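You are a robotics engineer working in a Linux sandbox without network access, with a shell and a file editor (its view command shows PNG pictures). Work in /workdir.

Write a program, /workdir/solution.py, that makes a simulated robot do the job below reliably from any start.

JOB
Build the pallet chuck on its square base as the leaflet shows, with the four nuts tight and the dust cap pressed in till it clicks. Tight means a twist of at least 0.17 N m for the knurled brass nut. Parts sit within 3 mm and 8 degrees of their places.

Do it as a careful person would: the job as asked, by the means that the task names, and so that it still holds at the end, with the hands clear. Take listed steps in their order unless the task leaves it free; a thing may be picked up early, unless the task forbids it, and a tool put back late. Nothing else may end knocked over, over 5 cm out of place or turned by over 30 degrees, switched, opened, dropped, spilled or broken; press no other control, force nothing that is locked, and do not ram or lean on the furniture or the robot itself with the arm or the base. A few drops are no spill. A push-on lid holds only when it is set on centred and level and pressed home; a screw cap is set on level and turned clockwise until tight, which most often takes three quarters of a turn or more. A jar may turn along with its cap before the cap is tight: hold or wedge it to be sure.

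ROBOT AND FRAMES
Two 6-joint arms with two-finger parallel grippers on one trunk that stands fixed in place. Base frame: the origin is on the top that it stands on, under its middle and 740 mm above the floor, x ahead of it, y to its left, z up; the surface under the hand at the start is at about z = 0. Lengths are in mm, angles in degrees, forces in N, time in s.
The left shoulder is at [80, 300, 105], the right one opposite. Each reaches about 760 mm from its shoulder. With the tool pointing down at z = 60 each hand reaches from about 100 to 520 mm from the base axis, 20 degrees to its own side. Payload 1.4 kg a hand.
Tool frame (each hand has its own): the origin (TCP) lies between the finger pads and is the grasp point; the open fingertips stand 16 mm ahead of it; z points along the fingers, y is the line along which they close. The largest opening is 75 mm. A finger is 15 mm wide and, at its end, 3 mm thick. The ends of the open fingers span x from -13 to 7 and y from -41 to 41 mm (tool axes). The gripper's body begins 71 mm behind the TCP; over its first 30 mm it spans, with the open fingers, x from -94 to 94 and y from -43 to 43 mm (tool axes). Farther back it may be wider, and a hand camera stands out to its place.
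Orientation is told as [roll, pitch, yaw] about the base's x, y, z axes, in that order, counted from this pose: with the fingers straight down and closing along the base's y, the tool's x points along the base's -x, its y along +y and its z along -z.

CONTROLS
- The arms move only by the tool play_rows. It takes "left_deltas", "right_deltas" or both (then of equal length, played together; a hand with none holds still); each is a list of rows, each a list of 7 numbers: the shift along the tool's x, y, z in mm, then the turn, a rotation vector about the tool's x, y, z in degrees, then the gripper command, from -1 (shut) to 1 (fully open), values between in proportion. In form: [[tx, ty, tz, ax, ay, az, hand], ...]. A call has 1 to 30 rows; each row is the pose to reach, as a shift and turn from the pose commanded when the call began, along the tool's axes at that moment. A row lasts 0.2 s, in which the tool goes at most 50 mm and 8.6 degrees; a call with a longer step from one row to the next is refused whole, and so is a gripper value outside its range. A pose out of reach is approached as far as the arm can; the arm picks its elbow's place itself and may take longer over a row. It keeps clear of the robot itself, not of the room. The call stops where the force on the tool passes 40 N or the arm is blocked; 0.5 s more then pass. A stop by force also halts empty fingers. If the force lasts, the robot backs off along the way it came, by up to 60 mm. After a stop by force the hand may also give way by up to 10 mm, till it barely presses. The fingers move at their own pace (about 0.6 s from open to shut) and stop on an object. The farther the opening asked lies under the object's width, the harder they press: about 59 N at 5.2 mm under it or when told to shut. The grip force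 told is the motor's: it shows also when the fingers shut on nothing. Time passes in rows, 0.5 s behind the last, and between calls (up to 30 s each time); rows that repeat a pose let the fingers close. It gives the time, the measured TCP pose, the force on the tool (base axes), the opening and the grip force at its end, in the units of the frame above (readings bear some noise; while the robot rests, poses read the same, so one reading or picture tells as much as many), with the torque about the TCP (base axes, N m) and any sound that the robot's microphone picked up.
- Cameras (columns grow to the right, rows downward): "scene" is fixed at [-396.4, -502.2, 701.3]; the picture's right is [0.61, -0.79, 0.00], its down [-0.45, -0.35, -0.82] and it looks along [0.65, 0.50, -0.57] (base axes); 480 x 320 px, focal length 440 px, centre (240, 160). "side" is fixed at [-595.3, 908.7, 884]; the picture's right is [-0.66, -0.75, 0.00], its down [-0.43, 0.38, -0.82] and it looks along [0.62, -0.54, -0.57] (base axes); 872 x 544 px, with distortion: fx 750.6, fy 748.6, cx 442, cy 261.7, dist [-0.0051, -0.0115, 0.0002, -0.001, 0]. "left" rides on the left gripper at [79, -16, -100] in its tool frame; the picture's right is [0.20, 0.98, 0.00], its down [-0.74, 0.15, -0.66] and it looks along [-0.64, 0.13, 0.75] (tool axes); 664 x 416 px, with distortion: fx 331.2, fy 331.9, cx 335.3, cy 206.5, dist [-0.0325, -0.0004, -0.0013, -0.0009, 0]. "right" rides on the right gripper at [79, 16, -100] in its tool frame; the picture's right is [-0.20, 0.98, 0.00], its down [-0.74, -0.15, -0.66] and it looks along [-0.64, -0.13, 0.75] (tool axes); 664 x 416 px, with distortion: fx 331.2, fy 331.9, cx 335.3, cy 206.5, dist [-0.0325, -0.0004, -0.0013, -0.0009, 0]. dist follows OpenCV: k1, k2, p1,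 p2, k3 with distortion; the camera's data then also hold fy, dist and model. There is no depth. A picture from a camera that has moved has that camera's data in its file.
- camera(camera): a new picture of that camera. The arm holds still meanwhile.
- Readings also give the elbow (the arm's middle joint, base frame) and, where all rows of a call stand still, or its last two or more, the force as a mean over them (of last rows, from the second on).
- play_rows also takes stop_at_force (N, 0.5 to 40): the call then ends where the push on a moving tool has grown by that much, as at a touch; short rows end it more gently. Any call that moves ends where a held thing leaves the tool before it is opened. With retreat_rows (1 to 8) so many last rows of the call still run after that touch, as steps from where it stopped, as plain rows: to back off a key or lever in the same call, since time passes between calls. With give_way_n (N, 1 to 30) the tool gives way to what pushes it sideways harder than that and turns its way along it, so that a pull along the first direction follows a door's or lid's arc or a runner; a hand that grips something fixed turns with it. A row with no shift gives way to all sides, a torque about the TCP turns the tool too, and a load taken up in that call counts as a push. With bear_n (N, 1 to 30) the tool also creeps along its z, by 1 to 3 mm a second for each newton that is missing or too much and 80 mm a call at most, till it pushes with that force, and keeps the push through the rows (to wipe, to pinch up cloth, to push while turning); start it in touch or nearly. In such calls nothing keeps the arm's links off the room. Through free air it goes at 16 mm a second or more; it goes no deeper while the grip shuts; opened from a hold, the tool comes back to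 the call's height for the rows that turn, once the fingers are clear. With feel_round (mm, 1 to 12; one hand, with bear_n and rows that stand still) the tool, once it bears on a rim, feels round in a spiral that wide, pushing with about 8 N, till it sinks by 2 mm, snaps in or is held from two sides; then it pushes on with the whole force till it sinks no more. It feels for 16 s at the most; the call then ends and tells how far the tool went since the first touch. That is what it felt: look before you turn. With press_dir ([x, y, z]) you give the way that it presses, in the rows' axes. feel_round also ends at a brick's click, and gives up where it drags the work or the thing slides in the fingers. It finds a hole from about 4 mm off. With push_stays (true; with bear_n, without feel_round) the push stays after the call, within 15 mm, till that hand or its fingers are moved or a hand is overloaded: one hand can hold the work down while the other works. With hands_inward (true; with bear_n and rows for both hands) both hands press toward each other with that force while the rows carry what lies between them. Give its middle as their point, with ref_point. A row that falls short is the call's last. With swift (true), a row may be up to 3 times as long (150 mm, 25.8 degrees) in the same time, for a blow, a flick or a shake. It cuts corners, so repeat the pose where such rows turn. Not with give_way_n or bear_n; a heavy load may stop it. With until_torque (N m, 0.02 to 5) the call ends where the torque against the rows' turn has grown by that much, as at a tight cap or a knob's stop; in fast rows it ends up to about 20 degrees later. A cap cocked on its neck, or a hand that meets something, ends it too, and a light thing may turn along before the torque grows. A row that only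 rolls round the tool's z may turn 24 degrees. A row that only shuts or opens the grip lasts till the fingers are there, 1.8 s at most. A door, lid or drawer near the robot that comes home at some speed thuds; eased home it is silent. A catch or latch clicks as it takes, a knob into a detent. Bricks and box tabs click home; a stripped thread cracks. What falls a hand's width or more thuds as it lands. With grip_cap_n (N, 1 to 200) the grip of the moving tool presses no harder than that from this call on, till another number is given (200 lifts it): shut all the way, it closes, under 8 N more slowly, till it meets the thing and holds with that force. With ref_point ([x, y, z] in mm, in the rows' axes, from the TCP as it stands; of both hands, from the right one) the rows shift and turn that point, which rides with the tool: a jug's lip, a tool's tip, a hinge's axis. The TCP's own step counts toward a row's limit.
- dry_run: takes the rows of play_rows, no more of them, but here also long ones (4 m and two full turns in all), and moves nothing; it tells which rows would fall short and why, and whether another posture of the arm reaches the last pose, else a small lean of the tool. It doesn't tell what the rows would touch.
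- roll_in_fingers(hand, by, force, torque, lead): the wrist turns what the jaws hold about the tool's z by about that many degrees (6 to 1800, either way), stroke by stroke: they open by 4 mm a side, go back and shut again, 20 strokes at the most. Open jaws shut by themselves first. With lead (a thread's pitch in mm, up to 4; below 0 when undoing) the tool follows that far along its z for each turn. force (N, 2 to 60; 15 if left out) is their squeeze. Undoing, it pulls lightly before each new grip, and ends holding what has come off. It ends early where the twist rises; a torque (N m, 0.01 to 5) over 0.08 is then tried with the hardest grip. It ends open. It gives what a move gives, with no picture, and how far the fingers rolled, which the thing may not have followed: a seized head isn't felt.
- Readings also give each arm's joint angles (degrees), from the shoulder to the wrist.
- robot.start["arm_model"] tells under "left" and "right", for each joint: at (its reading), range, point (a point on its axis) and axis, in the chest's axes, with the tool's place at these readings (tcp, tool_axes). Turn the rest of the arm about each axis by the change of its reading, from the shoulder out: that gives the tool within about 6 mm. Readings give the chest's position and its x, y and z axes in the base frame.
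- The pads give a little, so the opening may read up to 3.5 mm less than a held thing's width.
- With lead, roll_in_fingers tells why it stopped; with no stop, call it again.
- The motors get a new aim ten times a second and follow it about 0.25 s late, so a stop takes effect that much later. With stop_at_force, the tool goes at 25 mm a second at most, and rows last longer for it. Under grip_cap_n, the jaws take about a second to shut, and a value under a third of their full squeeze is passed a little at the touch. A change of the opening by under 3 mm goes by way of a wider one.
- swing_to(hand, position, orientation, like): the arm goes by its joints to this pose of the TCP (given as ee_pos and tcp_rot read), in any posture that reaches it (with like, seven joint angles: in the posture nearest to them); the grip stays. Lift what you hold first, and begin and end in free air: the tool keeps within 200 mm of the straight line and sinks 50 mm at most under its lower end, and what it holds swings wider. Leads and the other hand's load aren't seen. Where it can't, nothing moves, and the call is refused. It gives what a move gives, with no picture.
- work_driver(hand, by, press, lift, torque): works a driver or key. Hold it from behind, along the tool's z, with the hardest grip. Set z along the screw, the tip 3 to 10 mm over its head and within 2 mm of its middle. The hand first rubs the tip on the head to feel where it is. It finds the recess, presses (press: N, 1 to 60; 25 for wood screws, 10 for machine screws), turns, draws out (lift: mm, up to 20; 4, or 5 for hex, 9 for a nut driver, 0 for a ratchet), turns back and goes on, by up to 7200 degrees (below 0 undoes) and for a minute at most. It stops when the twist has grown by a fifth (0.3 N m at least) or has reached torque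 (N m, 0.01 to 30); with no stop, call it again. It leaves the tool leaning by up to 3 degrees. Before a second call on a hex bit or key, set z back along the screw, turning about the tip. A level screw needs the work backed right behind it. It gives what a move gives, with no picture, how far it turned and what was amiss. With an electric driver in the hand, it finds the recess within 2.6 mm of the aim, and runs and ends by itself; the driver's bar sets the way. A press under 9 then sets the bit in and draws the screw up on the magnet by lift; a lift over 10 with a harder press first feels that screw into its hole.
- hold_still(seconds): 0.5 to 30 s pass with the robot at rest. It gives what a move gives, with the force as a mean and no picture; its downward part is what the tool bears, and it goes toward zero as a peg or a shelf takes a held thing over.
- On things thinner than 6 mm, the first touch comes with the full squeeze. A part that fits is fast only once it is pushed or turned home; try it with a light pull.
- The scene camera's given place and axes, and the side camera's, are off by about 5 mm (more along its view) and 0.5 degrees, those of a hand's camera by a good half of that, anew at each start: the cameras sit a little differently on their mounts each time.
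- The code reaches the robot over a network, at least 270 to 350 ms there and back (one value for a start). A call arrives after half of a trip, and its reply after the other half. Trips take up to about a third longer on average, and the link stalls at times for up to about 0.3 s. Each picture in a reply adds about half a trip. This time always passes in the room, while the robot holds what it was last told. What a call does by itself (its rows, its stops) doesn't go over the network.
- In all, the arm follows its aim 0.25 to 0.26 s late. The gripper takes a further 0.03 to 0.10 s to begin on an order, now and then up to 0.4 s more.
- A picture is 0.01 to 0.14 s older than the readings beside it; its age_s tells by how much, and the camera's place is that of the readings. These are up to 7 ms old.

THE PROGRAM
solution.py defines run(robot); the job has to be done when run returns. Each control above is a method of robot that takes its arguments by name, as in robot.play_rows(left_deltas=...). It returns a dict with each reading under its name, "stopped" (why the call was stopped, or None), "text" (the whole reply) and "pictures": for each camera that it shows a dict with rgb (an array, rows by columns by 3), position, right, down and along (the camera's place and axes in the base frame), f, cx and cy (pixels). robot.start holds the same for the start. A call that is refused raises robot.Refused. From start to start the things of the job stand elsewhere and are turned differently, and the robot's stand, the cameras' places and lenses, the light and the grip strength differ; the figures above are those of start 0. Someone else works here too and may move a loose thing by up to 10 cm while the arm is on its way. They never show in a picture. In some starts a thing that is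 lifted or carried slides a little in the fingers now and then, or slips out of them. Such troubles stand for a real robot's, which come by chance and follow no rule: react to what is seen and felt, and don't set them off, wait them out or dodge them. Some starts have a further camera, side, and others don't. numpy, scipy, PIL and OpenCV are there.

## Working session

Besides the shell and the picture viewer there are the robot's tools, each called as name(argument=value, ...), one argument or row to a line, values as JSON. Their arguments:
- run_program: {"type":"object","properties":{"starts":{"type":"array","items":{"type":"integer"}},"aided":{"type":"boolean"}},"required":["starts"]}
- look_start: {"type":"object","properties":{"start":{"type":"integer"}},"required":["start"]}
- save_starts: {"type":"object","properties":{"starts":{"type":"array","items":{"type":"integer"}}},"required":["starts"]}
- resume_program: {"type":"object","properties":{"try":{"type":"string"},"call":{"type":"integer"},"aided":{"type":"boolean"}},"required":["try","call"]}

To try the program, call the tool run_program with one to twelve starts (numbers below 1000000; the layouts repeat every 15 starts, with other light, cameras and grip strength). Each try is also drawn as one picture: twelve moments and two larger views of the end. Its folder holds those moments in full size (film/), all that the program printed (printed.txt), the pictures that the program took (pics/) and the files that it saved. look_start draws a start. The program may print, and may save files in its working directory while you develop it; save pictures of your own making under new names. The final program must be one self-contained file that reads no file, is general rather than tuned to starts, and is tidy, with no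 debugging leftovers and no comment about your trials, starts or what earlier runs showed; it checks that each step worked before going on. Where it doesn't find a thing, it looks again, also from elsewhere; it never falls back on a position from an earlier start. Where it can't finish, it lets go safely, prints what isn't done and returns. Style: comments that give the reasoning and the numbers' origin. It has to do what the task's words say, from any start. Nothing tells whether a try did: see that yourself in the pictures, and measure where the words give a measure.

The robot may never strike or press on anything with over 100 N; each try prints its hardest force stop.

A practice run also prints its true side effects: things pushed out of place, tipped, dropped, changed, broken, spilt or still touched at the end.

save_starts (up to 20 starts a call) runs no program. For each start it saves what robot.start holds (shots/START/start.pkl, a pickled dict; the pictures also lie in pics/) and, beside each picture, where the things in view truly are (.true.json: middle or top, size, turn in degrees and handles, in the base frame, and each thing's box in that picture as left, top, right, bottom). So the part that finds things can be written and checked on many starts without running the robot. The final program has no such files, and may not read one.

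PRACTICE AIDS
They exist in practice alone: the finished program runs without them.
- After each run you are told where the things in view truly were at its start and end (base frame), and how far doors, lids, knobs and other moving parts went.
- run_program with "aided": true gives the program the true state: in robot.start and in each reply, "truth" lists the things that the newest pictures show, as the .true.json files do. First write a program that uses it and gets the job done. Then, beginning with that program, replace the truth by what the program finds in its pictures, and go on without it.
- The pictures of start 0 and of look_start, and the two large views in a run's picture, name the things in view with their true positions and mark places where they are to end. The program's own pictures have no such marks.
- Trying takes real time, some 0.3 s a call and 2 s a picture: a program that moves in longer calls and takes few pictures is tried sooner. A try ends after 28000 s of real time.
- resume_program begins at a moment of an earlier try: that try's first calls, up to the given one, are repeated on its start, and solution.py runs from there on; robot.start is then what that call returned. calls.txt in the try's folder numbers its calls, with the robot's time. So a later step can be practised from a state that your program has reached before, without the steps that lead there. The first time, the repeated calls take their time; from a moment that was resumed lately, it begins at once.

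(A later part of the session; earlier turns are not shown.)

```bash
cd /workdir && cat src/e_bench.py
```

```text
# --------------------------------------------------------------------------------- bench

# Swing, radius and roll of the left arm's views; with the right arm's mirrored ones they
# cover all that the arms can reach.
SURVEY = [(40, 150, 0), (40, 250, 60), (20, 350, 60), (20, 350, 0), (0, 350, 100),
          (-20, 350, 100), (-70, 300, 0), (-20, 300, -100), (-10, 350, -100)]
ASIDES = (0, 0), (-14, 60), (10, 30)  # added to swing and radius, to see it all from elsewhere
PARKED = 55, 210, 0
# The robot's own fixed parts: the camera pole with its foot, and the arms' feet.
FIXTURES = Shape(Prism(1, 0, 75, 48), Prism(1, 0, 600, 30), Prism(1, 120, 600, 60, 0, -45, -45),
                 *(Prism(1, 0, 140, 42, 0, 60, y) for y in (300, -300)))


class Thing:
    """A part at one place, with the fits that saw it there."""

    def __init__(self, kind, pose):
        self.kind, self.pose, self.sightings = kind, pose, []
        self.rests = pose[2, 3]  # its true height; the pose takes on the cameras' errors

    @property
    def solid(self):
        return self.kind.shape, self.pose

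    @property
    def fallen(self):
        return tilt_of(self.pose) > 45

    def gap(self, pose):
        return norm(self.pose[:2, 3] - pose[:2, 3])

    def note(self, view, fit):
        self.sightings.append((view.shot, inv(view.pose) @ fit.pose, fit.weight))


@lru_cache
def hand_points(arm, opening):
    """Points on the gripper's surface, its camera and its wrist, in the tool frame."""
    outline = np.array([(8.6, 23, -55), (8.3, 6.4, -14), (7.5, 3, 16), (7.5, 0, 16), (-5.4, 0, 16),
                        (-49.6, 1.4, -38), (-49.6, 14, -38), (-5.4, 3, 16)])
    finger = np.vstack([np.linspace(a, b, 2 + int(norm(b - a) / 5))
                        for a, b in zip(outline, outline[1:])])
    palm = [(x, y, z) for x in range(-94, 7, 14) for y in range(-49, 50, 14)
            for z in (-66, -85, -105) if z == -66 or x == -94 or abs(y) == 49]
    camera = [arm.mount[:3, 3] + (x, y, z) for x, z in ((-15, -5), (12, 14), (32, -8))
              for y in (-22, 0, 22)]
    wrist = [(x, y, z) for x in (-80, -8) for y in (-36, 36) for z in (-170, -250)]
    return np.vstack([*fingers(finger, opening), palm, camera, wrist])


class Bench:
    """The two arms and what they know of the things on the top."""
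    CELL, CORNER = 6, np.array([-150, -840, 0])  # of the grid that holds the clutter
    SPAN = 600  # the parts lie within 500 of the base, the next workplace's from 650 on

    def __init__(self, robot):
        self.sounds = []  # of catches that took or let go
        self.arms = Arm(robot, 'left', self.sounds), Arm(robot, 'right', self.sounds)
        self.active, self.goal = self.arms[0], self.arms[0].q  # the arm at work, and where
        self.base = None
        self.trail = []  # where a part may have got out of sight
        self.finds = []  # where such parts were found, or seemed to be
        self.loose = []  # parts that stand on the top
        self.fitted = []  # parts on the base, with their poses in its frame
        self.landmarks = []  # all things as they once stood, for the arms' calibration
        self.clutter = None  # each grid cell's distance from things that are not parts
        self.bare = None  # where the bare top was seen

    def built(self, without=None):
        return Stack([(BASE.shape, np.eye(4))]
                     + [thing.solid for thing in self.fitted if thing is not without])

    def solids(self, without=None):
        solids = [thing.solid for thing in self.loose if thing is not without]
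        return solids + ([(self.built(without), self.base.pose)] if self.base else [])

    def look_up(self, grid, points):
        cells = np.moveaxis(points - self.CORNER, -1, 0) / self.CELL
        return map_coordinates(grid, cells[:grid.ndim], order=1, mode='nearest')

    def bareness(self, points):
        """How far the bare top reaches round each point."""
        return self.look_up(self.CELL * distance_transform_edt(self.bare), points)

    def clearance(self, points, without=None):
        """How far each point is from all that stands on the top."""
        gaps = Stack([(FIXTURES, np.eye(4)), *self.solids(without)]).distance(points)
        if self.clutter is None:
            return gaps
        return np.minimum(gaps, self.look_up(self.clutter, points))

    def travel(self, arm, goal):
        """Up, across and down to a posture, no higher than it takes to pass over all."""
        if goal is None:
            raise Trouble(f'the {arm.name} arm does not reach that far')
        if arm is not self.active:
            self.park(self.active)
        self.active, self.goal = arm, goal
        self.cross(arm, goal)

    def park(self, arm):
        self.cross(arm, arm.perch(PARKED[0] * arm.side, *PARKED[1:]))

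    def cross(self, arm, goal):
        body = hand_points(arm, max(arm.opening, arm.asked))
        if arm.held:
            body = np.vstack([body, apply(arm.held.pose, arm.held.kind.shape.rims[::2, :3])])
        ends, ways = (arm.flaws.tool(arm.aim), arm.flaws.tool(goal)), []
        # The leaflet is too tall to pass over; round it, the arm swings drawn in.
        drawn_in = [arm.perch(q[0], 280, .8 * q[5]) for q in (arm.aim, goal)]
        for via, z in product(([], [q for q in drawn_in if q is not None]),
                              range(int(min(*(end[2, 3] for end in ends), 220)), 230, 12)):
            up, down = ([arm.eased(shift(z=rise) @ end) for rise in
                         np.arange(z - end[2, 3], 1, -35)[::-1]] for end in ends)
            up, down = ([end] + [q for q in leg if q is not None]
                        for end, leg in ((arm.aim, up), (goal, down)))
            points = np.array([apply(arm.flaws.tool(q), body) for q in
                               [up[-1], *arm.steps([up[-1], *via, down[-1]], 15)]])
            # Loose parts are up to 34 high, and may have been moved unseen.
            gaps = np.minimum(self.clearance(points), points[..., 2] - 24).min(1)
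            if gaps.min() >= min(gaps[0], 2):  # from a tight place, any way out will do
                ways.append((min(gaps.min(), 16) - z / 100 - len(via), up, via, down))
            if gaps.min() >= 16:
                break
        if not ways:
            raise Trouble(f'the {arm.name} arm has no clear way')
        _, up, via, down = max(ways, key=first)
        if not arm.in_step:
            arm.play(up)
            arm.fall_in_step()
            up = up[-1:]
        # The arm follows a row late, so corners and the end are held for one.
        arm.play(up[1:] + up[1:][-1:] + via + down[-1:] + down[::-1] + [goal])
        if norm((arm.tool - ends[1])[:3, 3]) > 25:  # sag and friction make 10 at the most
            raise Trouble(f'something holds the {arm.name} arm back')
        arm.hang_free()

    # ---- finding things

    def calibrate(self, rounds=1, doubt=1.):
        """Fits the arms' flaws and the landmarks' places to all sightings at once."""
        size = len(Flaws.USUAL)
        for _ in range(rounds):
            normal = np.diag(np.tile(Flaws.SPREAD, 2) ** -2)
            slope = normal @ np.concatenate([a.flaws.numbers - Flaws.USUAL for a in self.arms])
            system, moves = np.c_[normal, slope], []
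            for thing in self.landmarks:
                own = sum(self.equations(thing, *seen, doubt) for seen in thing.sightings)
                move = np.linalg.solve(own[:3, :3] + 1e-6 * np.eye(3), own[:3, 3:])
                system += own[3:, 3:] - own[3:, :3] @ move  # with the thing's place eliminated
                moves.append(move)
            change = -np.linalg.solve(system[:, :-1], system[:, -1])
            for arm, own in zip(self.arms, (change[:size], change[size:])):
                arm.flaws = arm.flaws.changed(own)
            for thing, move in zip(self.landmarks, moves):
                x, y, yaw = -move @ np.r_[change, 1]
                thing.pose = thing.pose @ shift(x, y) @ turn(z=yaw)

    def equations(self, thing, shot, seen, weight, doubt):
        """A sighting's normal equations in the thing's x, y and yaw and both arms' flaws."""
        size, pose = len(Flaws.USUAL), shot.pose() @ seen
        yaw = yaw_of(pose) - yaw_of(thing.pose)
        same = turn(z=yaw - (wrap(yaw, thing.kind.period) if thing.kind.period else 0))
        nudges = inv(seen) @ shot.nudges @ seen / .01
        table = np.zeros((6, 2 * size + 4))
        table[:2, :2], table[5, 2] = -same[:2, :2].T, -1
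        column = 3 + size * self.arms.index(shot.arm)
        table[:, column:column + size] = np.c_[
            nudges[:, :3, 3], np.degrees(nudges[:, [2, 0, 1], [1, 2, 0]])].T
        table[:, -1] = miss = between(thing.pose @ same, pose)
        # Shiny, rounded edges are found less exactly than the base's and the cover's.
        doubt *= 1 if thing.kind in (BASE, COVER) else 2.5
        noise = doubt * np.array([.45, .45, .45, .12, .12, .12 if thing.kind.period else 99])
        weight = np.linalg.inv(np.linalg.inv(weight + 1e-4 * np.eye(6)) + np.diag(noise ** 2))
        return table[:, :-1].T @ weight @ table / (1 + miss @ weight @ miss / 9)

    def viewpoint(self, arm, target, roll):
        """The nearest clear posture with this roll that has the target's surroundings in view."""
        probes = square(60, 30).reshape(-1, 3) + target
        way, options = target - arm.linkage.foot, []
        for radius in range(160, 401 if self.clutter is None else 501, 40):
            for swing in bearing(way) + np.arange(-36, 37, 9):
                q = arm.perch(swing, radius, roll, 160)
                if q is not None and abs(swing) < 95:
                    points = apply(inv(arm.flaws.tool(q)), probes)
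                    shown = sample(arm.window.open, arm.window.project(points[None])).mean()
                    options.append((shown - norm(points[12] - arm.mount[:3, 3]) / 600, q))
        body = hand_points(arm, 0)
        for _, q in sorted(options, key=lambda option: -option[0]):
            if self.clearance(apply(arm.flaws.tool(q), body)).min() > 30:
                return q
        return None

    def tour(self, arm, postures):
        """A picture from each of the postures that the arm can get to."""
        for q in postures:
            arm.asked = 0 if arm.held else 2  # shut fingers hide the least
            try:
                self.travel(arm, q)
            except Trouble as trouble:
                if arm.held:
                    raise
                print(f'Leaving out a view: {trouble}.')
                say('SKIP', trouble, q)  # dev
            else:
                yield arm.look()

    def circle(self, arm, target, rolls):
        return self.tour(arm, (self.viewpoint(arm, target, roll * arm.side) for roll in rolls))

    def sweep(self, aside, farther):
        """Pictures of the whole top."""
        return [view for arm in self.arms for view in self.tour(arm, [
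            arm.perch((swing + aside) * arm.side, radius + farther, roll * arm.side)
            for swing, radius, roll in SURVEY])]

    def spot_base(self, view):
        """Looks for the base with a camera that may be off by 30 mm and 7 degrees."""
        eye = view.pose[:3, 3]
        where = (self.base.pose[:3, 3], 90) if self.base else (eye * [1, 1, 0], 450)
        for spot, _ in view.spots(BASE, *where)[:3]:
            ray = spot + 32 * UP - eye
            poses = [shift(*spot + ray * z / ray[2]) @ turn(z=yaw)
                     for z in (-30, -15, 0, 15, 30) for yaw in range(0, 180, 15)]
            fit = view.search(BASE.shape, poses, square(9, 1.5), (20, 20, 20, 5, 5, 8),
                              tries=4, reaches=(8, 8, 6, 4, 3, 2))
            fit = max((view.fit(BASE.shape, fit.pose @ turn(z=yaw), (20, 20, 20, 5, 5, 8),
                                reaches=(6, 4, 3, 2, 2)) for yaw in (0, 90)),
                      key=lambda fit: fit.score)  # only the pockets tell these two apart
            if fit.score > .6 and fit.shown > .45:
                if not self.base:
                    self.base = Thing(BASE, upright(fit.pose, 0))
                    self.landmarks.append(self.base)
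                self.base.note(view, fit)
                self.calibrate(2, doubt=20)
                self.calibrate(2)
                return

    def survey(self):
        """Finds the base, calibrates the arms on it, and then maps all else."""
        views = []
        for aside in ASIDES:
            for view in leaf_through(self.sweep(*aside)):
                self.spot_base(view)
                views.append(view)
            if self.base:
                break
        else:
            raise Hopeless('the base is nowhere to be seen')
        for arm in self.arms[::-1]:
            middle = self.base.pose[:3, 3] + 30 * UP
            for view in leaf_through(self.circle(arm, middle, (-90, -30, 30, 90))):
                self.spot_base(view)
                views.append(view)
        for _ in range(2):  # the parts found first sharpen the calibration for the second go
            self.loose, self.landmarks = [], [self.base]
            self.gather(views, KINDS[1:])
            self.calibrate(3)
        self.chart(views)
        for aside in ASIDES[1:]:
            missing = [kind for kind in KINDS[1:] if self.missing(kind)]
            if missing:
                say('AGAIN', [kind.name for kind in missing])  # dev
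                views += self.sweep(*aside)
                self.gather(views, missing)
                self.chart(views)
        say('SURVEY', [sum(s[0].arm is a for s in self.base.sightings) for a in self.arms], 'missing', [(k.name, self.missing(k)) for k in KINDS[1:] if self.missing(k)], [(t.kind.name[:3], *t.pose[:2, 3].round().astype(int), len(t.sightings)) for t in [self.base] + self.loose])  # dev

    def missing(self, kind):
        return kind.count - sum(thing.kind is kind for thing in self.loose + self.fitted)

    def forget(self, thing):
        self.loose.remove(thing)
        self.trail = [thing.pose[:3, 3]]

    def gather(self, views, kinds):
        """Adds the parts of these kinds that show best in the views."""
        candidates, finds = [], {kind.name: [] for kind in kinds}
        for view in leaf_through(views):
            for kind in kinds:
                finds[kind.name] += [(merit, fit, view) for merit, fit in view.detect(kind)
                                     if self.base.gap(fit.pose) < self.SPAN]
        for kind in kinds:
            found = sorted(finds[kind.name], key=first, reverse=True)
            while found:
                thing, best = Thing(kind, upright(found[0][1].pose, kind.rests)), {}
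                for merit, fit, view in found:
                    if thing.gap(fit.pose) < 9 and view not in best:
                        best[view] = merit
                        thing.note(view, fit)
                found = [entry for entry in found if thing.gap(entry[1].pose) >= 9]
                merit = sum(merit ** 2 for merit in list(best.values())[:3])
                if merit > .3:
                    candidates.append((merit, thing))
        for merit, thing in self.cross_check(candidates, views):
            if self.missing(thing.kind) and not any(
                    self.overlap(thing, other) for other in [self.base] + self.loose):
                self.loose.append(thing)
                self.landmarks.append(thing)

    @staticmethod
    def cross_check(candidates, views):
        """Sifts and ranks (merit, thing): what only looks like a part, as a tray's corner
        does, fails to do so in most of the views near it."""
        scores = {thing: [] for _, thing in candidates}
        for view in leaf_through(views):
            for thing, own in scores.items():
                far = norm(view.pose[:3, 3] - thing.pose[:3, 3])
                if far < 560 and view.edges(*thing.solid)[1] > .6:
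                    fit = view.tinted(thing.kind).search(thing.kind.shape, [thing.pose],
                                                         square(4, 1), (2, 2, 1, .4, .4, 5))
                    own.append((far, fit.score))
        checked = [(np.median([score for _, score in sorted(scores[thing])[:5]] or .4),
                    merit, thing) for merit, thing in candidates]
        return sorted([(merit * score ** 2, thing) for score, merit, thing in checked
                       if score > .3], key=first, reverse=True)

    @staticmethod
    def overlap(one, other):
        small, large = sorted((one, other), key=lambda thing: thing.kind.shape.radius)
        middle = apply(inv(large.pose), small.pose[:3, 3]) * [1, 1, 0] + 4 * UP
        # The base's brass air fittings stand out by 13 mm and look like nuts.
        return large.kind.shape.distance(middle) < .6 * small.kind.shape.radius + (
            8 if large.kind is BASE else 2)

    def suspects(self, kind, views, middle, half, levels):
        """The places round a point whose colours suit a lost part, best first."""
        _, inner, outer, colour = kind.bands[0]
        beyond = max(kind.shape.radius, kind.shape.height / 2) + 8
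        bands = (0, inner, outer, colour), (0, beyond, beyond + 8, '-' + colour)
        points = np.array([square(half, 3) + (*middle[:2], z) for z in levels])
        likeness, seen = np.zeros(points.shape[:3]), 1
        for view in leaf_through(views):
            likeness += np.array([view.likeness(bands, level, 3) for level in points])
            seen += np.array([sample(view.open, view.project(level)) for level in points])
        for level, own in zip(points, likeness):
            borne = (level[..., 2] < 25) | (self.clearance(level) < beyond)
            own *= borne & self.vacant(kind, level, 3)
        likeness /= seen * np.where(self.bareness(points[0]) < 7, 3, 1)  # clutter has all colours
        return best_of(points, likeness, .06, beyond)

    def vacant(self, kind, points, room):
        """Whether a part seen with its middle at a point is not just a known look-alike."""
        known = Stack([*self.solids(), (FITTINGS, self.base.pose)])
        return (known.distance(points) > room) | (kind.count == 1)

    def doubt(self, kind, pose):
        """What speaks against a find: a tray's corner fits a key block nearly as well as a
        real one, and chance fits abound among the edges of other things."""
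        middle, rims = apply(pose, [kind.shape.middle]), apply(pose, kind.shape.rims[:, :3])
        lowest = kind.shape.lowest(pose)
        if lowest < -5 or not self.vacant(kind, middle, 4):
            return 1
        again = 1 + sum(norm(middle - place) < 10 for place in self.finds) / 2
        if lowest > 5:  # then it must lie on something
            return again * (.2 if self.clearance(rims).min() < 4 else .3)
        return again * .35 * (self.bareness(middle)[0] < 4)

    def hunt(self, kind, near, seats):
        """The pose of a lost part within a hand's span of a point, or None. It may lie on
        other things, or have fallen right into one of its seats."""
        arm = min(self.arms, key=lambda arm: norm(near - arm.linkage.foot))
        views = list(self.circle(arm, near, (-70, 0, 70)))
        if not views:
            return None
        spots = [apply(self.base.pose @ seat, kind.shape.middle) for seat in seats
                 if self.base.gap(shift(*near)) < 150]
        spots += islice(self.suspects(kind, views, near, 150, range(6, 95, 8)), 8)
        panel, found = Panel(view.tinted(kind) for view in views), [(.36, None)]
        if kind in (BARREL, PISTON, CAP):  # their colours abound on the base and the leaflet
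            spots += islice(panel.outlines(kind, near, 150), 4)
        for spot in spots:
            score, pose = panel.locate(kind, spot, self.solids())
            seated = any(self.sits(kind, pose, seat) for seat in seats)
            found.append((score - (0 if seated else self.doubt(kind, pose)), pose))
            say('  spot', spot, score, found[-1][0], apply(pose, kind.shape.middle), tilt_of(pose))  # dev
            if found[-1][0] > .7:
                break
        for view in views: trace('hunt', view, [(kind.shape, max(found[1:], key=first, default=(0, shift(*near)))[1])])  # dev
        return max(found, key=first)[1]

    def sits(self, kind, pose, seat):
        """Whether a part is down in its seat, which then centres it."""
        off, (low, high) = inv(self.base.pose @ seat) @ pose, leeway(kind)
        return (norm(off[:2, 3]) < 4.5 and low < off[2, 3] < high
                and tilt_of(off) < 8 and abs(wrap(yaw_of(off), kind.period or 1)) < 8)

    def chart(self, views):
        """Maps the clutter (trays, leaflets, the neighbour's things): all the space that no
        view saw through to the wood."""
        cells = self.CORNER + self.CELL * np.moveaxis(np.indices((170, 280, 1))[..., 0], 0, -1)
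        heights = self.CELL * np.arange(50)
        taken = np.ones((*cells.shape[:2], len(heights)), bool)
        seen = np.zeros(cells.shape[:2], bool)
        for view in leaf_through(views):
            # The opening drops the small brown spots in the leaflet's drawings.
            wood = cv2.morphologyEx(cv2.medianBlur(view.colours['wood'], 5), cv2.MORPH_OPEN,
                                    np.ones((9, 9))) * view.open
            seen |= sample(view.open, view.project(cells)) > .9
            for level, z in enumerate(heights[:16]):
                taken[..., level] &= sample(wood, view.project(cells + (z + 2) * UP)) < .6
        self.bare = ~taken[..., 0]
        ground = taken[..., 0] & seen
        for arm in self.arms:  # their feet stand on plates as thin as card
            ground &= (abs(cells - arm.linkage.foot)[..., :2] > [48, 112]).any(2)
        for thing in [self.base] + self.loose:
            near = thing.kind.shape.distance(apply(inv(thing.pose), cells) * [1, 1, 0] + 4 * UP)
            ground &= near > 14
            self.bare |= (near < 8) & (thing.kind is not SEAL)  # the seal's stand stays
        ground = cv2.morphologyEx(np.uint8(ground), cv2.MORPH_OPEN, np.ones((3, 3)))
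        tops = self.CELL * np.logical_and.accumulate(taken, 2).sum(2) * ground
        tops = cv2.morphologyEx(np.float32(tops), cv2.MORPH_CLOSE, np.ones((5, 5)))
        # Things are lowest on the robot's side: the leaflet faces it and leans back by 28.
        rows = np.arange(len(tops))[:, None]
        depth = rows - np.maximum.accumulate(rows * self.bare)
        depth = np.where(depth < rows, depth, distance_transform_edt(tops))  # off the top
        depth[np.flatnonzero(self.bare.sum(1) > 20)[-1]:] = len(tops)  # the wall behind it
        self.clutter = self.distances(np.minimum(tops, 25 + 1.9 * self.CELL * depth), heights)

    def distances(self, tops, heights):
        """Each cell's distance from a relief. Tall things are mapped well enough for the
        depth inside them to count too; low ones seem up to 40 higher than they are."""
        grid = np.full((*tops.shape, len(heights)), 1e6, np.float32)
        for z in heights[heights < tops.max()]:
            level = np.float32(self.CELL * distance_transform_edt(tops <= z))[..., None]
            np.minimum(grid, level ** 2 + np.float32(heights - z) ** 2, grid)
        grid = np.sqrt(grid)
        for level, z in enumerate(heights):
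            inward = self.CELL * distance_transform_edt(tops > max(z, 70))
            grid[..., level] -= np.maximum(np.minimum(inward, tops - z) - self.CELL, 0)
        return grid
```

```bash
cd /workdir && cat src/f_job.py; cat dev/tail.py; cat dev/build.py
```

```text
# -------------------------------------------------------------------------------- planning

TIP = shift(7, 0, 16.5)  # the fingertips' corner on the camera's side, in the tool frame

# A step of the leaflet. seats: the parts' poses on the base. entry: the height at which a
# part first meets what guides it. The fingers close on `width`, `rim` beside the part's axis
# and with their tips `low` above its underside, and they squeeze with `force`.
Step = namedtuple('Step', 'kind seats entry width rim low force')
NUTS = Step(NUT, [shift(*xy, 76) for xy in STUDS], 81, 22, 0, 2, 30)
CAPPING = Step(CAP, [shift(z=77)], 85, 22, 0, 11, 40)
STEPS = (
    Step(SEAL, [shift(z=22)], 32, 14.3, 41.7, 0, 30),
    Step(SPRING, [shift(*xy, 21.7) for xy in POCKETS], 32, 12, 0, 13, 30),
    Step(BARREL, [shift(z=26)], 32, 15, 41, 21, 200),
    Step(PISTON, [shift(z=47.3)], 60, 28, 0, 11, 200),
    Step(CAGE, [shift(z=57)], 72, 40, 0, 4, 40),
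    Step(COVER, [shift(z=60.2)], 81, 58, 0, 11, 200),
    NUTS,
    Step(KEY, [turn(z=90 * i) @ shift(45, 0, 64.3) for i in range(4)], 70.3, 12, 0, 11, 40),
    CAPPING)

# take: the tool's pose in the thing's frame. seat: where that frame is to go, on the base.
Plan = namedtuple('Plan', 'cost arm thing take width seat')


class Planner(Bench):
    """Chooses the arm, the hold and the way."""
    BEARABLE = 150  # a plan that costs more has the hand 13 mm deep in something

    def __init__(self, robot):
        super().__init__(robot)
        self.shunned = []  # (arm, posture) in which the present part has given trouble

    @staticmethod
    def holds(step):
        """The ways to hold a part: (tool's pose in the part's frame, width, cost). Far
        places take fingers that are tilted outward, and those at an arm's foot inward."""
        for tilt in (0, 8, 16, 24, 32, 38, -12, -24, -33, -40):
            low = step.low + 12.4 * math.sin(math.radians(max(0, -tilt)))  # the tip's width
            ahead = max(tilt / 12, -tilt / 30) - 7.5  # keeps the pads across the part's axis
            for yaw, rim in product((0, 90) if step.kind is KEY else [0], {step.rim, -step.rim}):
                yield (turn(z=yaw) @ shift(ahead, rim, low) @ turn(y=-tilt) @ DOWN @ inv(TIP),
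                       20 if yaw else step.width, (tilt / 12) ** 2 + 2 * (tilt < 0))

    def strain(self, arm, tool, rise, opening, without):
        """What speaks against a pose of the tool that is come to from `rise` above."""
        low = arm.flaws.posture(tool)
        high = None if low is None else arm.flaws.posture(shift(z=rise) @ tool)
        if high is None:
            return math.inf
        margin = min(arm.linkage.margin(low), arm.linkage.margin(high))
        joints = arm.linkage.joints(low)
        links = np.linspace(*joints[[0, 3], :2], 20)  # as seen from above
        room = min(arm.elbow_room(low, opening), arm.elbow_room(high, opening))
        body = hand_points(arm, opening)
        points = np.vstack([apply(tool, body), joints[2:]])
        gaps = self.clearance(points, without)
        # Away from the fingertips, the top itself is in the way too; the wrist's joints are fat.
        girth = np.r_[5 * (body[:, 2] < -15) + 3 * (body[:, 2] < -60), 55, 55]
        gaps = np.where(girth, np.minimum(gaps, points[:, 2]) - girth, gaps)
        return (max(0, 8 - margin) ** 2 / 4 + max(0, 4 - gaps.min()) ** 2 / 2
                + (max(0, 18 - room) / 3) ** 2
                + (max(0, 105 - norm(links, axis=1).min()) / 8) ** 2  # the camera pole
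                + (low[5] / 90) ** 2
                + (norm(tool[:2, 3] - arm.linkage.foot[:2]) / 450) ** 2
                + sum(8 * math.exp(-(norm(low - q) / 25) ** 2)
                      for other, q in self.shunned if other is arm))

    def plan(self, step, things, seats, rise, skews=(0,)):
        """The easiest way for one arm to bring one of the things to one of the seats."""
        period = step.kind.period or 15
        turns = [turn(z=yaw) for yaw in range(0, 360, period)]
        # The cover is square, but its ring may be gripped at any heading.
        headings = skews if step.kind is KEY else range(0, period, 15)
        seats, plans = [seat @ same for seat in seats for same in turns], []
        for arm, heading, (hold, width, cost) in product(self.arms, headings, self.holds(step)):
            hold, cost = turn(z=heading) @ hold, cost + abs(heading) / 3 * (step.kind is KEY)
            take, thing, same = min(
                ((self.strain(arm, thing.pose @ same @ hold, 18, width + 14, thing), thing, same)
                 for thing in things for same in turns), key=first)
            if take < math.inf:
                put, seat = min(
                    ((self.strain(arm, self.base.pose @ seat @ hold, rise, width + 3, thing), seat)
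                     for seat in seats), key=first)
                plans.append(Plan(cost + take + put, arm, thing, same @ hold, width,
                                  seat @ inv(same)))
        return min(plans, key=first, default=Plan(math.inf, *[None] * 5))

    def free_spots(self, kind, ideal, without=None):
        """A few bare places near a point that have room for a part, as poses on the base."""
        points = square(240, 12).reshape(-1, 3) + ideal * [1, 1, 0]
        room = np.minimum(self.clearance(points + 5 * UP, without), self.bareness(points))
        room -= kind.shape.radius
        costs = norm((points - ideal)[:, :2], axis=1) - 6 * np.minimum(room, 30)
        costs[room < 5], spots = math.inf, []
        while len(spots) < 6 and costs.min() < math.inf:
            spots.append(points[costs.argmin()])
            costs[norm(points - spots[-1], axis=1) < 60] = math.inf
        return [inv(self.base.pose) @ shift(*spot) for spot in spots]

    def route(self, step, things, seats, detour):
        """The plan for the next carry, and whether it ends on the base. A part that no one
        hold brings there with ease is first set down between the arms."""
        # The finger inside the seal meets the boss, so the seal is let go from there.
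        seats = [upright(seat, step.entry) if step.kind is SEAL else seat for seat in seats]
        rise = self.passing(step) - seats[0][2, 3]
        direct = self.plan(step, things, seats, rise)
        routes = [(direct.cost, direct, True)]
        if direct.cost > 16 and detour:
            spots = self.free_spots(step.kind, np.array([240, 0, 0]))
            for spot in [spot @ turn(z=yaw) for spot in spots
                         for yaw in range(0, step.kind.period or 1, 45)][:16]:
                # On this leg a key block may as well be taken askew, by its corners.
                there = self.plan(step, things, [spot], 30, skews=(0, -22, 22))
                onward = self.plan(step, [Thing(step.kind, self.base.pose @ spot)], seats, rise)
                routes.append((there.cost + onward.cost + 8, there, False))
        cost, plan, final = min(routes, key=first)
        if cost > self.BEARABLE:
            raise Trouble(f'no arm can get at the {step.kind.name}')
        say('PLAN', step.kind.name, cost, direct.cost, final, plan.arm.name, plan.thing.pose[:2, 3], 180 - tilt_of(plan.take), plan.width)  # dev
        return plan, final

    def handy_spots(self, arm, kind, near, without=None):
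        """Free places between a point and where an arm moves best, at all headings."""
        ideal = (near + arm.linkage.foot + [280, 0, 0]) / 2
        return [spot @ turn(z=yaw) for spot in self.free_spots(kind, ideal, without)
                for yaw in range(0, 360, 15)]

    def righting(self, thing, ends):
        """The plan to tip a fallen part up by a quarter turn. It is taken with the fingers
        tilted one way and set down with them tilted the other, as far as the top lets them; it
        tips the last 9 degrees by itself. If there is no room for that, it is laid where there
        is. ends: the turns about the upright after which it looks the same."""
        shape, plans, over = thing.kind.shape, [], tilt_of(thing.pose) > 160
        middle = apply(thing.pose, shape.middle)
        waist = shape.height / 2 + 4  # where it is gripped, along its axis
        if 90 not in tilts(thing.kind):  # by the disc, and there is no mistaking its top
            waist, ends = shape.prisms[0].high - 3, [0]
        ways = [(-36, 45, 0), (43, -38, 180)] + [
            (tilt, tilt, yaw) for tilt in (0, 20, 36, -30)
            for yaw in ([0] if tilt_of(thing.pose) > 115 else (0, 90))]
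        for arm, end in product(self.arms, range(0, 360, 30) if over else ends):
            spots = self.handy_spots(arm, thing.kind, middle, thing)
            pose, holds = about(middle, turn(z=end)) @ thing.pose, []
            x, y, z = apply(pose, waist * UP)
            z = max(z, shape.lowest(pose) + 10)  # tilted fingers reach 9 below their pads' middle
            for taken, given, yaw in ways:
                level = shift(x, y, z - 2 * (taken == 0)) @ turn(
                    z=bearing(pose[:, 0 if over else 2]) + yaw)
                holds.append(inv(pose) @ level @ turn(y=-taken) @ DOWN @ shift(-1, 0, -10))
                stance = turn(y=taken - given) @ inv(level) @ pose
                _, ys, zs = apply(stance, shape.rims[:, :3]).T
                stance, width = shift(z=-zs.min()) @ stance, np.ptp(ys)
                cost = self.strain(arm, pose @ holds[-1], 18, width + 14, thing)
                for spot in spots if cost < self.BEARABLE else []:
                    there = self.base.pose @ spot @ stance
                    put = self.strain(arm, there @ holds[-1], 30, width + 6, thing)
                    if taken == given and put < self.BEARABLE:  # the next hold counts too
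                        put += 15 + self.strain(arm, there @ holds[0], 18, 40, thing)
                    elif over:
                        anew = holds[-1] @ about(10 * UP, turn(y=given - taken))
                        put += self.strain(arm, there @ anew, 18, 40, thing)
                    plans.append((cost + put, pose,
                                  Plan(cost + put, arm, thing, holds[-1], width, spot @ stance)))
        if not plans:
            raise Trouble(f'no arm can get at the fallen {thing.kind.name}')
        _, thing.pose, plan = min(plans, key=first)
        say('RIGHT', plan.cost, plan.arm.name, 180 - tilt_of(thing.pose @ plan.take), tilt_of(plan.seat), plan.width, (self.base.pose @ plan.seat)[:3, 3])  # dev
        return plan

    @staticmethod
    def passing(step):
        """The height at which a part arrives over its seat; rings stay above the studs."""
        return 91 if step.rim else step.entry + 12

    def stroke(self, nut):
        """The longest clockwise stroke round a nut: the arm, and its tool's poses on the nut."""
        strokes = []
        for arm, (hold, _, cost) in product(self.arms, self.holds(NUTS)):
            pose = self.base.pose @ upright(nut.pose, 70)
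            ahead, takes = bearing(pose[:3, 3] - arm.linkage.foot) - yaw_of(pose), []
            for yaw in range(120, -121, -12):
                take = turn(z=ahead + yaw) @ hold
                takes = takes + [take] if self.strain(arm, pose @ take, 26, 36, nut) < 12 else []
                strokes.append((cost - len(takes), arm, takes))
        _, arm, takes = min(strokes, key=first)
        if len(takes) < 3:
            raise Trouble('no arm has room to turn the nut')
        return arm, takes


# ---- development hooks
cv2.setNumThreads(1)
import pickle, os, time, traceback, io, sys
np.set_printoptions(suppress=True, precision=1, linewidth=200, legacy='1.25')
_T0 = time.time(); _N = [0, 0]; _LOG = open('log.txt', 'w'); _R = []
def say(*a):
    print(f'{_N[0]}', *[f'{x:.2f}' if isinstance(x, (float, np.floating)) else ' '.join(str(x).split()) if isinstance(x, np.ndarray) else x for x in a], file=_LOG, flush=True)
def state(arm):
    lag = (arm.linkage.forward(arm.q) - arm.linkage.forward(arm.aim))[:3, 3]
    return ' '.join(f'lag{lag} F{np.array(arm.reply[arm.name + "_wrist_force"]).round()} w{arm.opening}'.split())
def offset(job, arm, seat):
    return (DOWN[:3, :3] @ arm.tool[:3, :3].T @ ((arm.tool @ arm.held.pose - job.base.pose @ shift(z=job.height(arm) - seat[2, 3]) @ seat)[:3, 3]))[:2]
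def trace(tag, v, items, fit=None, *more):
    say(tag, *((fit.score, fit.shown) if fit else ()), *more)
    _N[1] += 1
    os.makedirs('tr', exist_ok=True)
    v2 = dict(pose=v.pose, focal=v.focal, centre=v.centre, distortion=v.distortion, open=np.packbits(v.open > .5), png=cv2.imencode('.png', v.rgb)[1] if getattr(v, 'saved', None) is None else v.saved)
    name = f'tr/{_N[0]:04d}_{_N[1]:04d}_{tag}.pkl'
    if getattr(v, 'saved', None) is None: v.saved = name
    arm = v.shot.arm
    _dump((v2, items, dict(arm=arm.name, tool=arm.tool, opening=arm.opening, wood=arm.window.wood)), name)
class _P(pickle.Pickler):
    def persistent_id(self, o):
        if isinstance(o, _Proxy): return 'robot'
        if isinstance(o, type) and globals().get(o.__name__) is o and o.__module__ == __name__: return 'c' + o.__name__
        for i, k in enumerate(KINDS):
            if o is k: return f'k{i}'
            if o is k.shape: return f's{i}'
class _U(pickle.Unpickler):
    def persistent_load(self, p):
        return _R[0] if p == 'robot' else globals()[p[1:]] if p[0] == 'c' else KINDS[int(p[1:])] if p[0] == 'k' else KINDS[int(p[1:])].shape
def _dump(o, name):
    with open(name, 'wb') as f: _P(f).dump(o)
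def checkpoint(job):
    if job.clutter is None: return
    for a in job.arms:
        for k in ('rgb', 'light', 'grain', 'colours'): a.window.__dict__.pop(k, None)
    c = job.clutter; job.clutter = np.uint8((c <= 0).sum(2))
    _dump(job, f'state_{_N[0]}.pkl'); job.clutter = c
    say('CHECKPOINT real', round(time.time() - _T0), 'sim', round(_R[0].time), 'cpu', round(time.process_time()), 'MB', __import__('resource').getrusage(0).ru_maxrss // 1024)
class _Abort(BaseException): pass
class _Proxy:
    def __init__(self, r): self.r = r; self.start = r.start; self.Refused = r.Refused; self.time = 0; self.txt = open('texts.txt', 'w')
    def __getattr__(self, k):
        def call(**kw):
            if time.time() - _T0 > LIMIT: raise _Abort('GUARD: real time is up')
            try: rep = getattr(self.r, k)(**kw)
            except self.Refused as e:
                say('REFUSED', k, e); raise
            _N[0] += 1; self.time = rep.get('time', self.time)
            extra = [l for l in rep['text'].split('\n') if not l.startswith(('left_', 'right_', 'chest', 'time'))]
            print(_N[0], k, {a: b for a, b in kw.items() if 'deltas' not in a}, extra, file=self.txt, flush=True)
            if rep.get('stopped') or 'sound' in rep['text'] or (k != 'dry_run' and any('joints allow' not in l and l != 'taken' for l in extra)): say('  !!', k, extra)
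            return rep
        return call
_run = run
def run(robot):
    say('ENV', {k: v for k, v in os.environ.items() if 'THREADS' in k}, cv2.getNumThreads())
    robot = _Proxy(robot); _R.append(robot)
    try:
        if RESUME and robot.start.get('time', 0) > 0:
            job = _U(io.BytesIO(__import__('zlib').decompress(__import__('base64').b64decode(RESUME[1])))).load(); _N[0] = RESUME[0]
            job.clutter = job.distances(6. * job.clutter, 6 * np.arange(50)); job.__dict__.setdefault('trail', [])
            (globals().get('experiment') or Job.build)(job)
        elif 'experiment' in globals():
            experiment(Job(robot))
        else: _run(robot)
    except (Exception, _Abort):
        say(traceback.format_exc()); print(traceback.format_exc()[-300:])
    say('END real', round(time.time() - _T0), 'sim', round(robot.time))
"""python dev/build.py [final] limit=MINUTES [exp=FILE] [resume=runs/X/state_N.pkl]"""
import sys,glob,zlib,base64,re
a=dict((x.split('=')+[1])[:2] for x in sys.argv[1:])
s='\n\n\n'.join(open(f).read().strip('\n') for f in sorted(glob.glob('/workdir/src/*.py')))+'\n'
if 'final' in a: s=''.join(l for l in s.splitlines(True) if not l.rstrip().endswith('# dev'))
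else:
    s+=open('/workdir/dev/tail.py').read()
    s+='RESUME = '+(repr((int(re.findall(r'state_(\d+)',a['resume'])[0]),base64.b64encode(zlib.compress(open(a['resume'],'rb').read())))) if 'resume' in a else 'None')+'\n'
    s+=f'LIMIT = {int(a["limit"])*60}\n'
    if 'exp' in a: s+=open(a['exp']).read()
compile(s,'solution.py','exec');open('/workdir/solution.py','w').write(s);print(len(s.splitlines()),'lines',len(s),'bytes')
```

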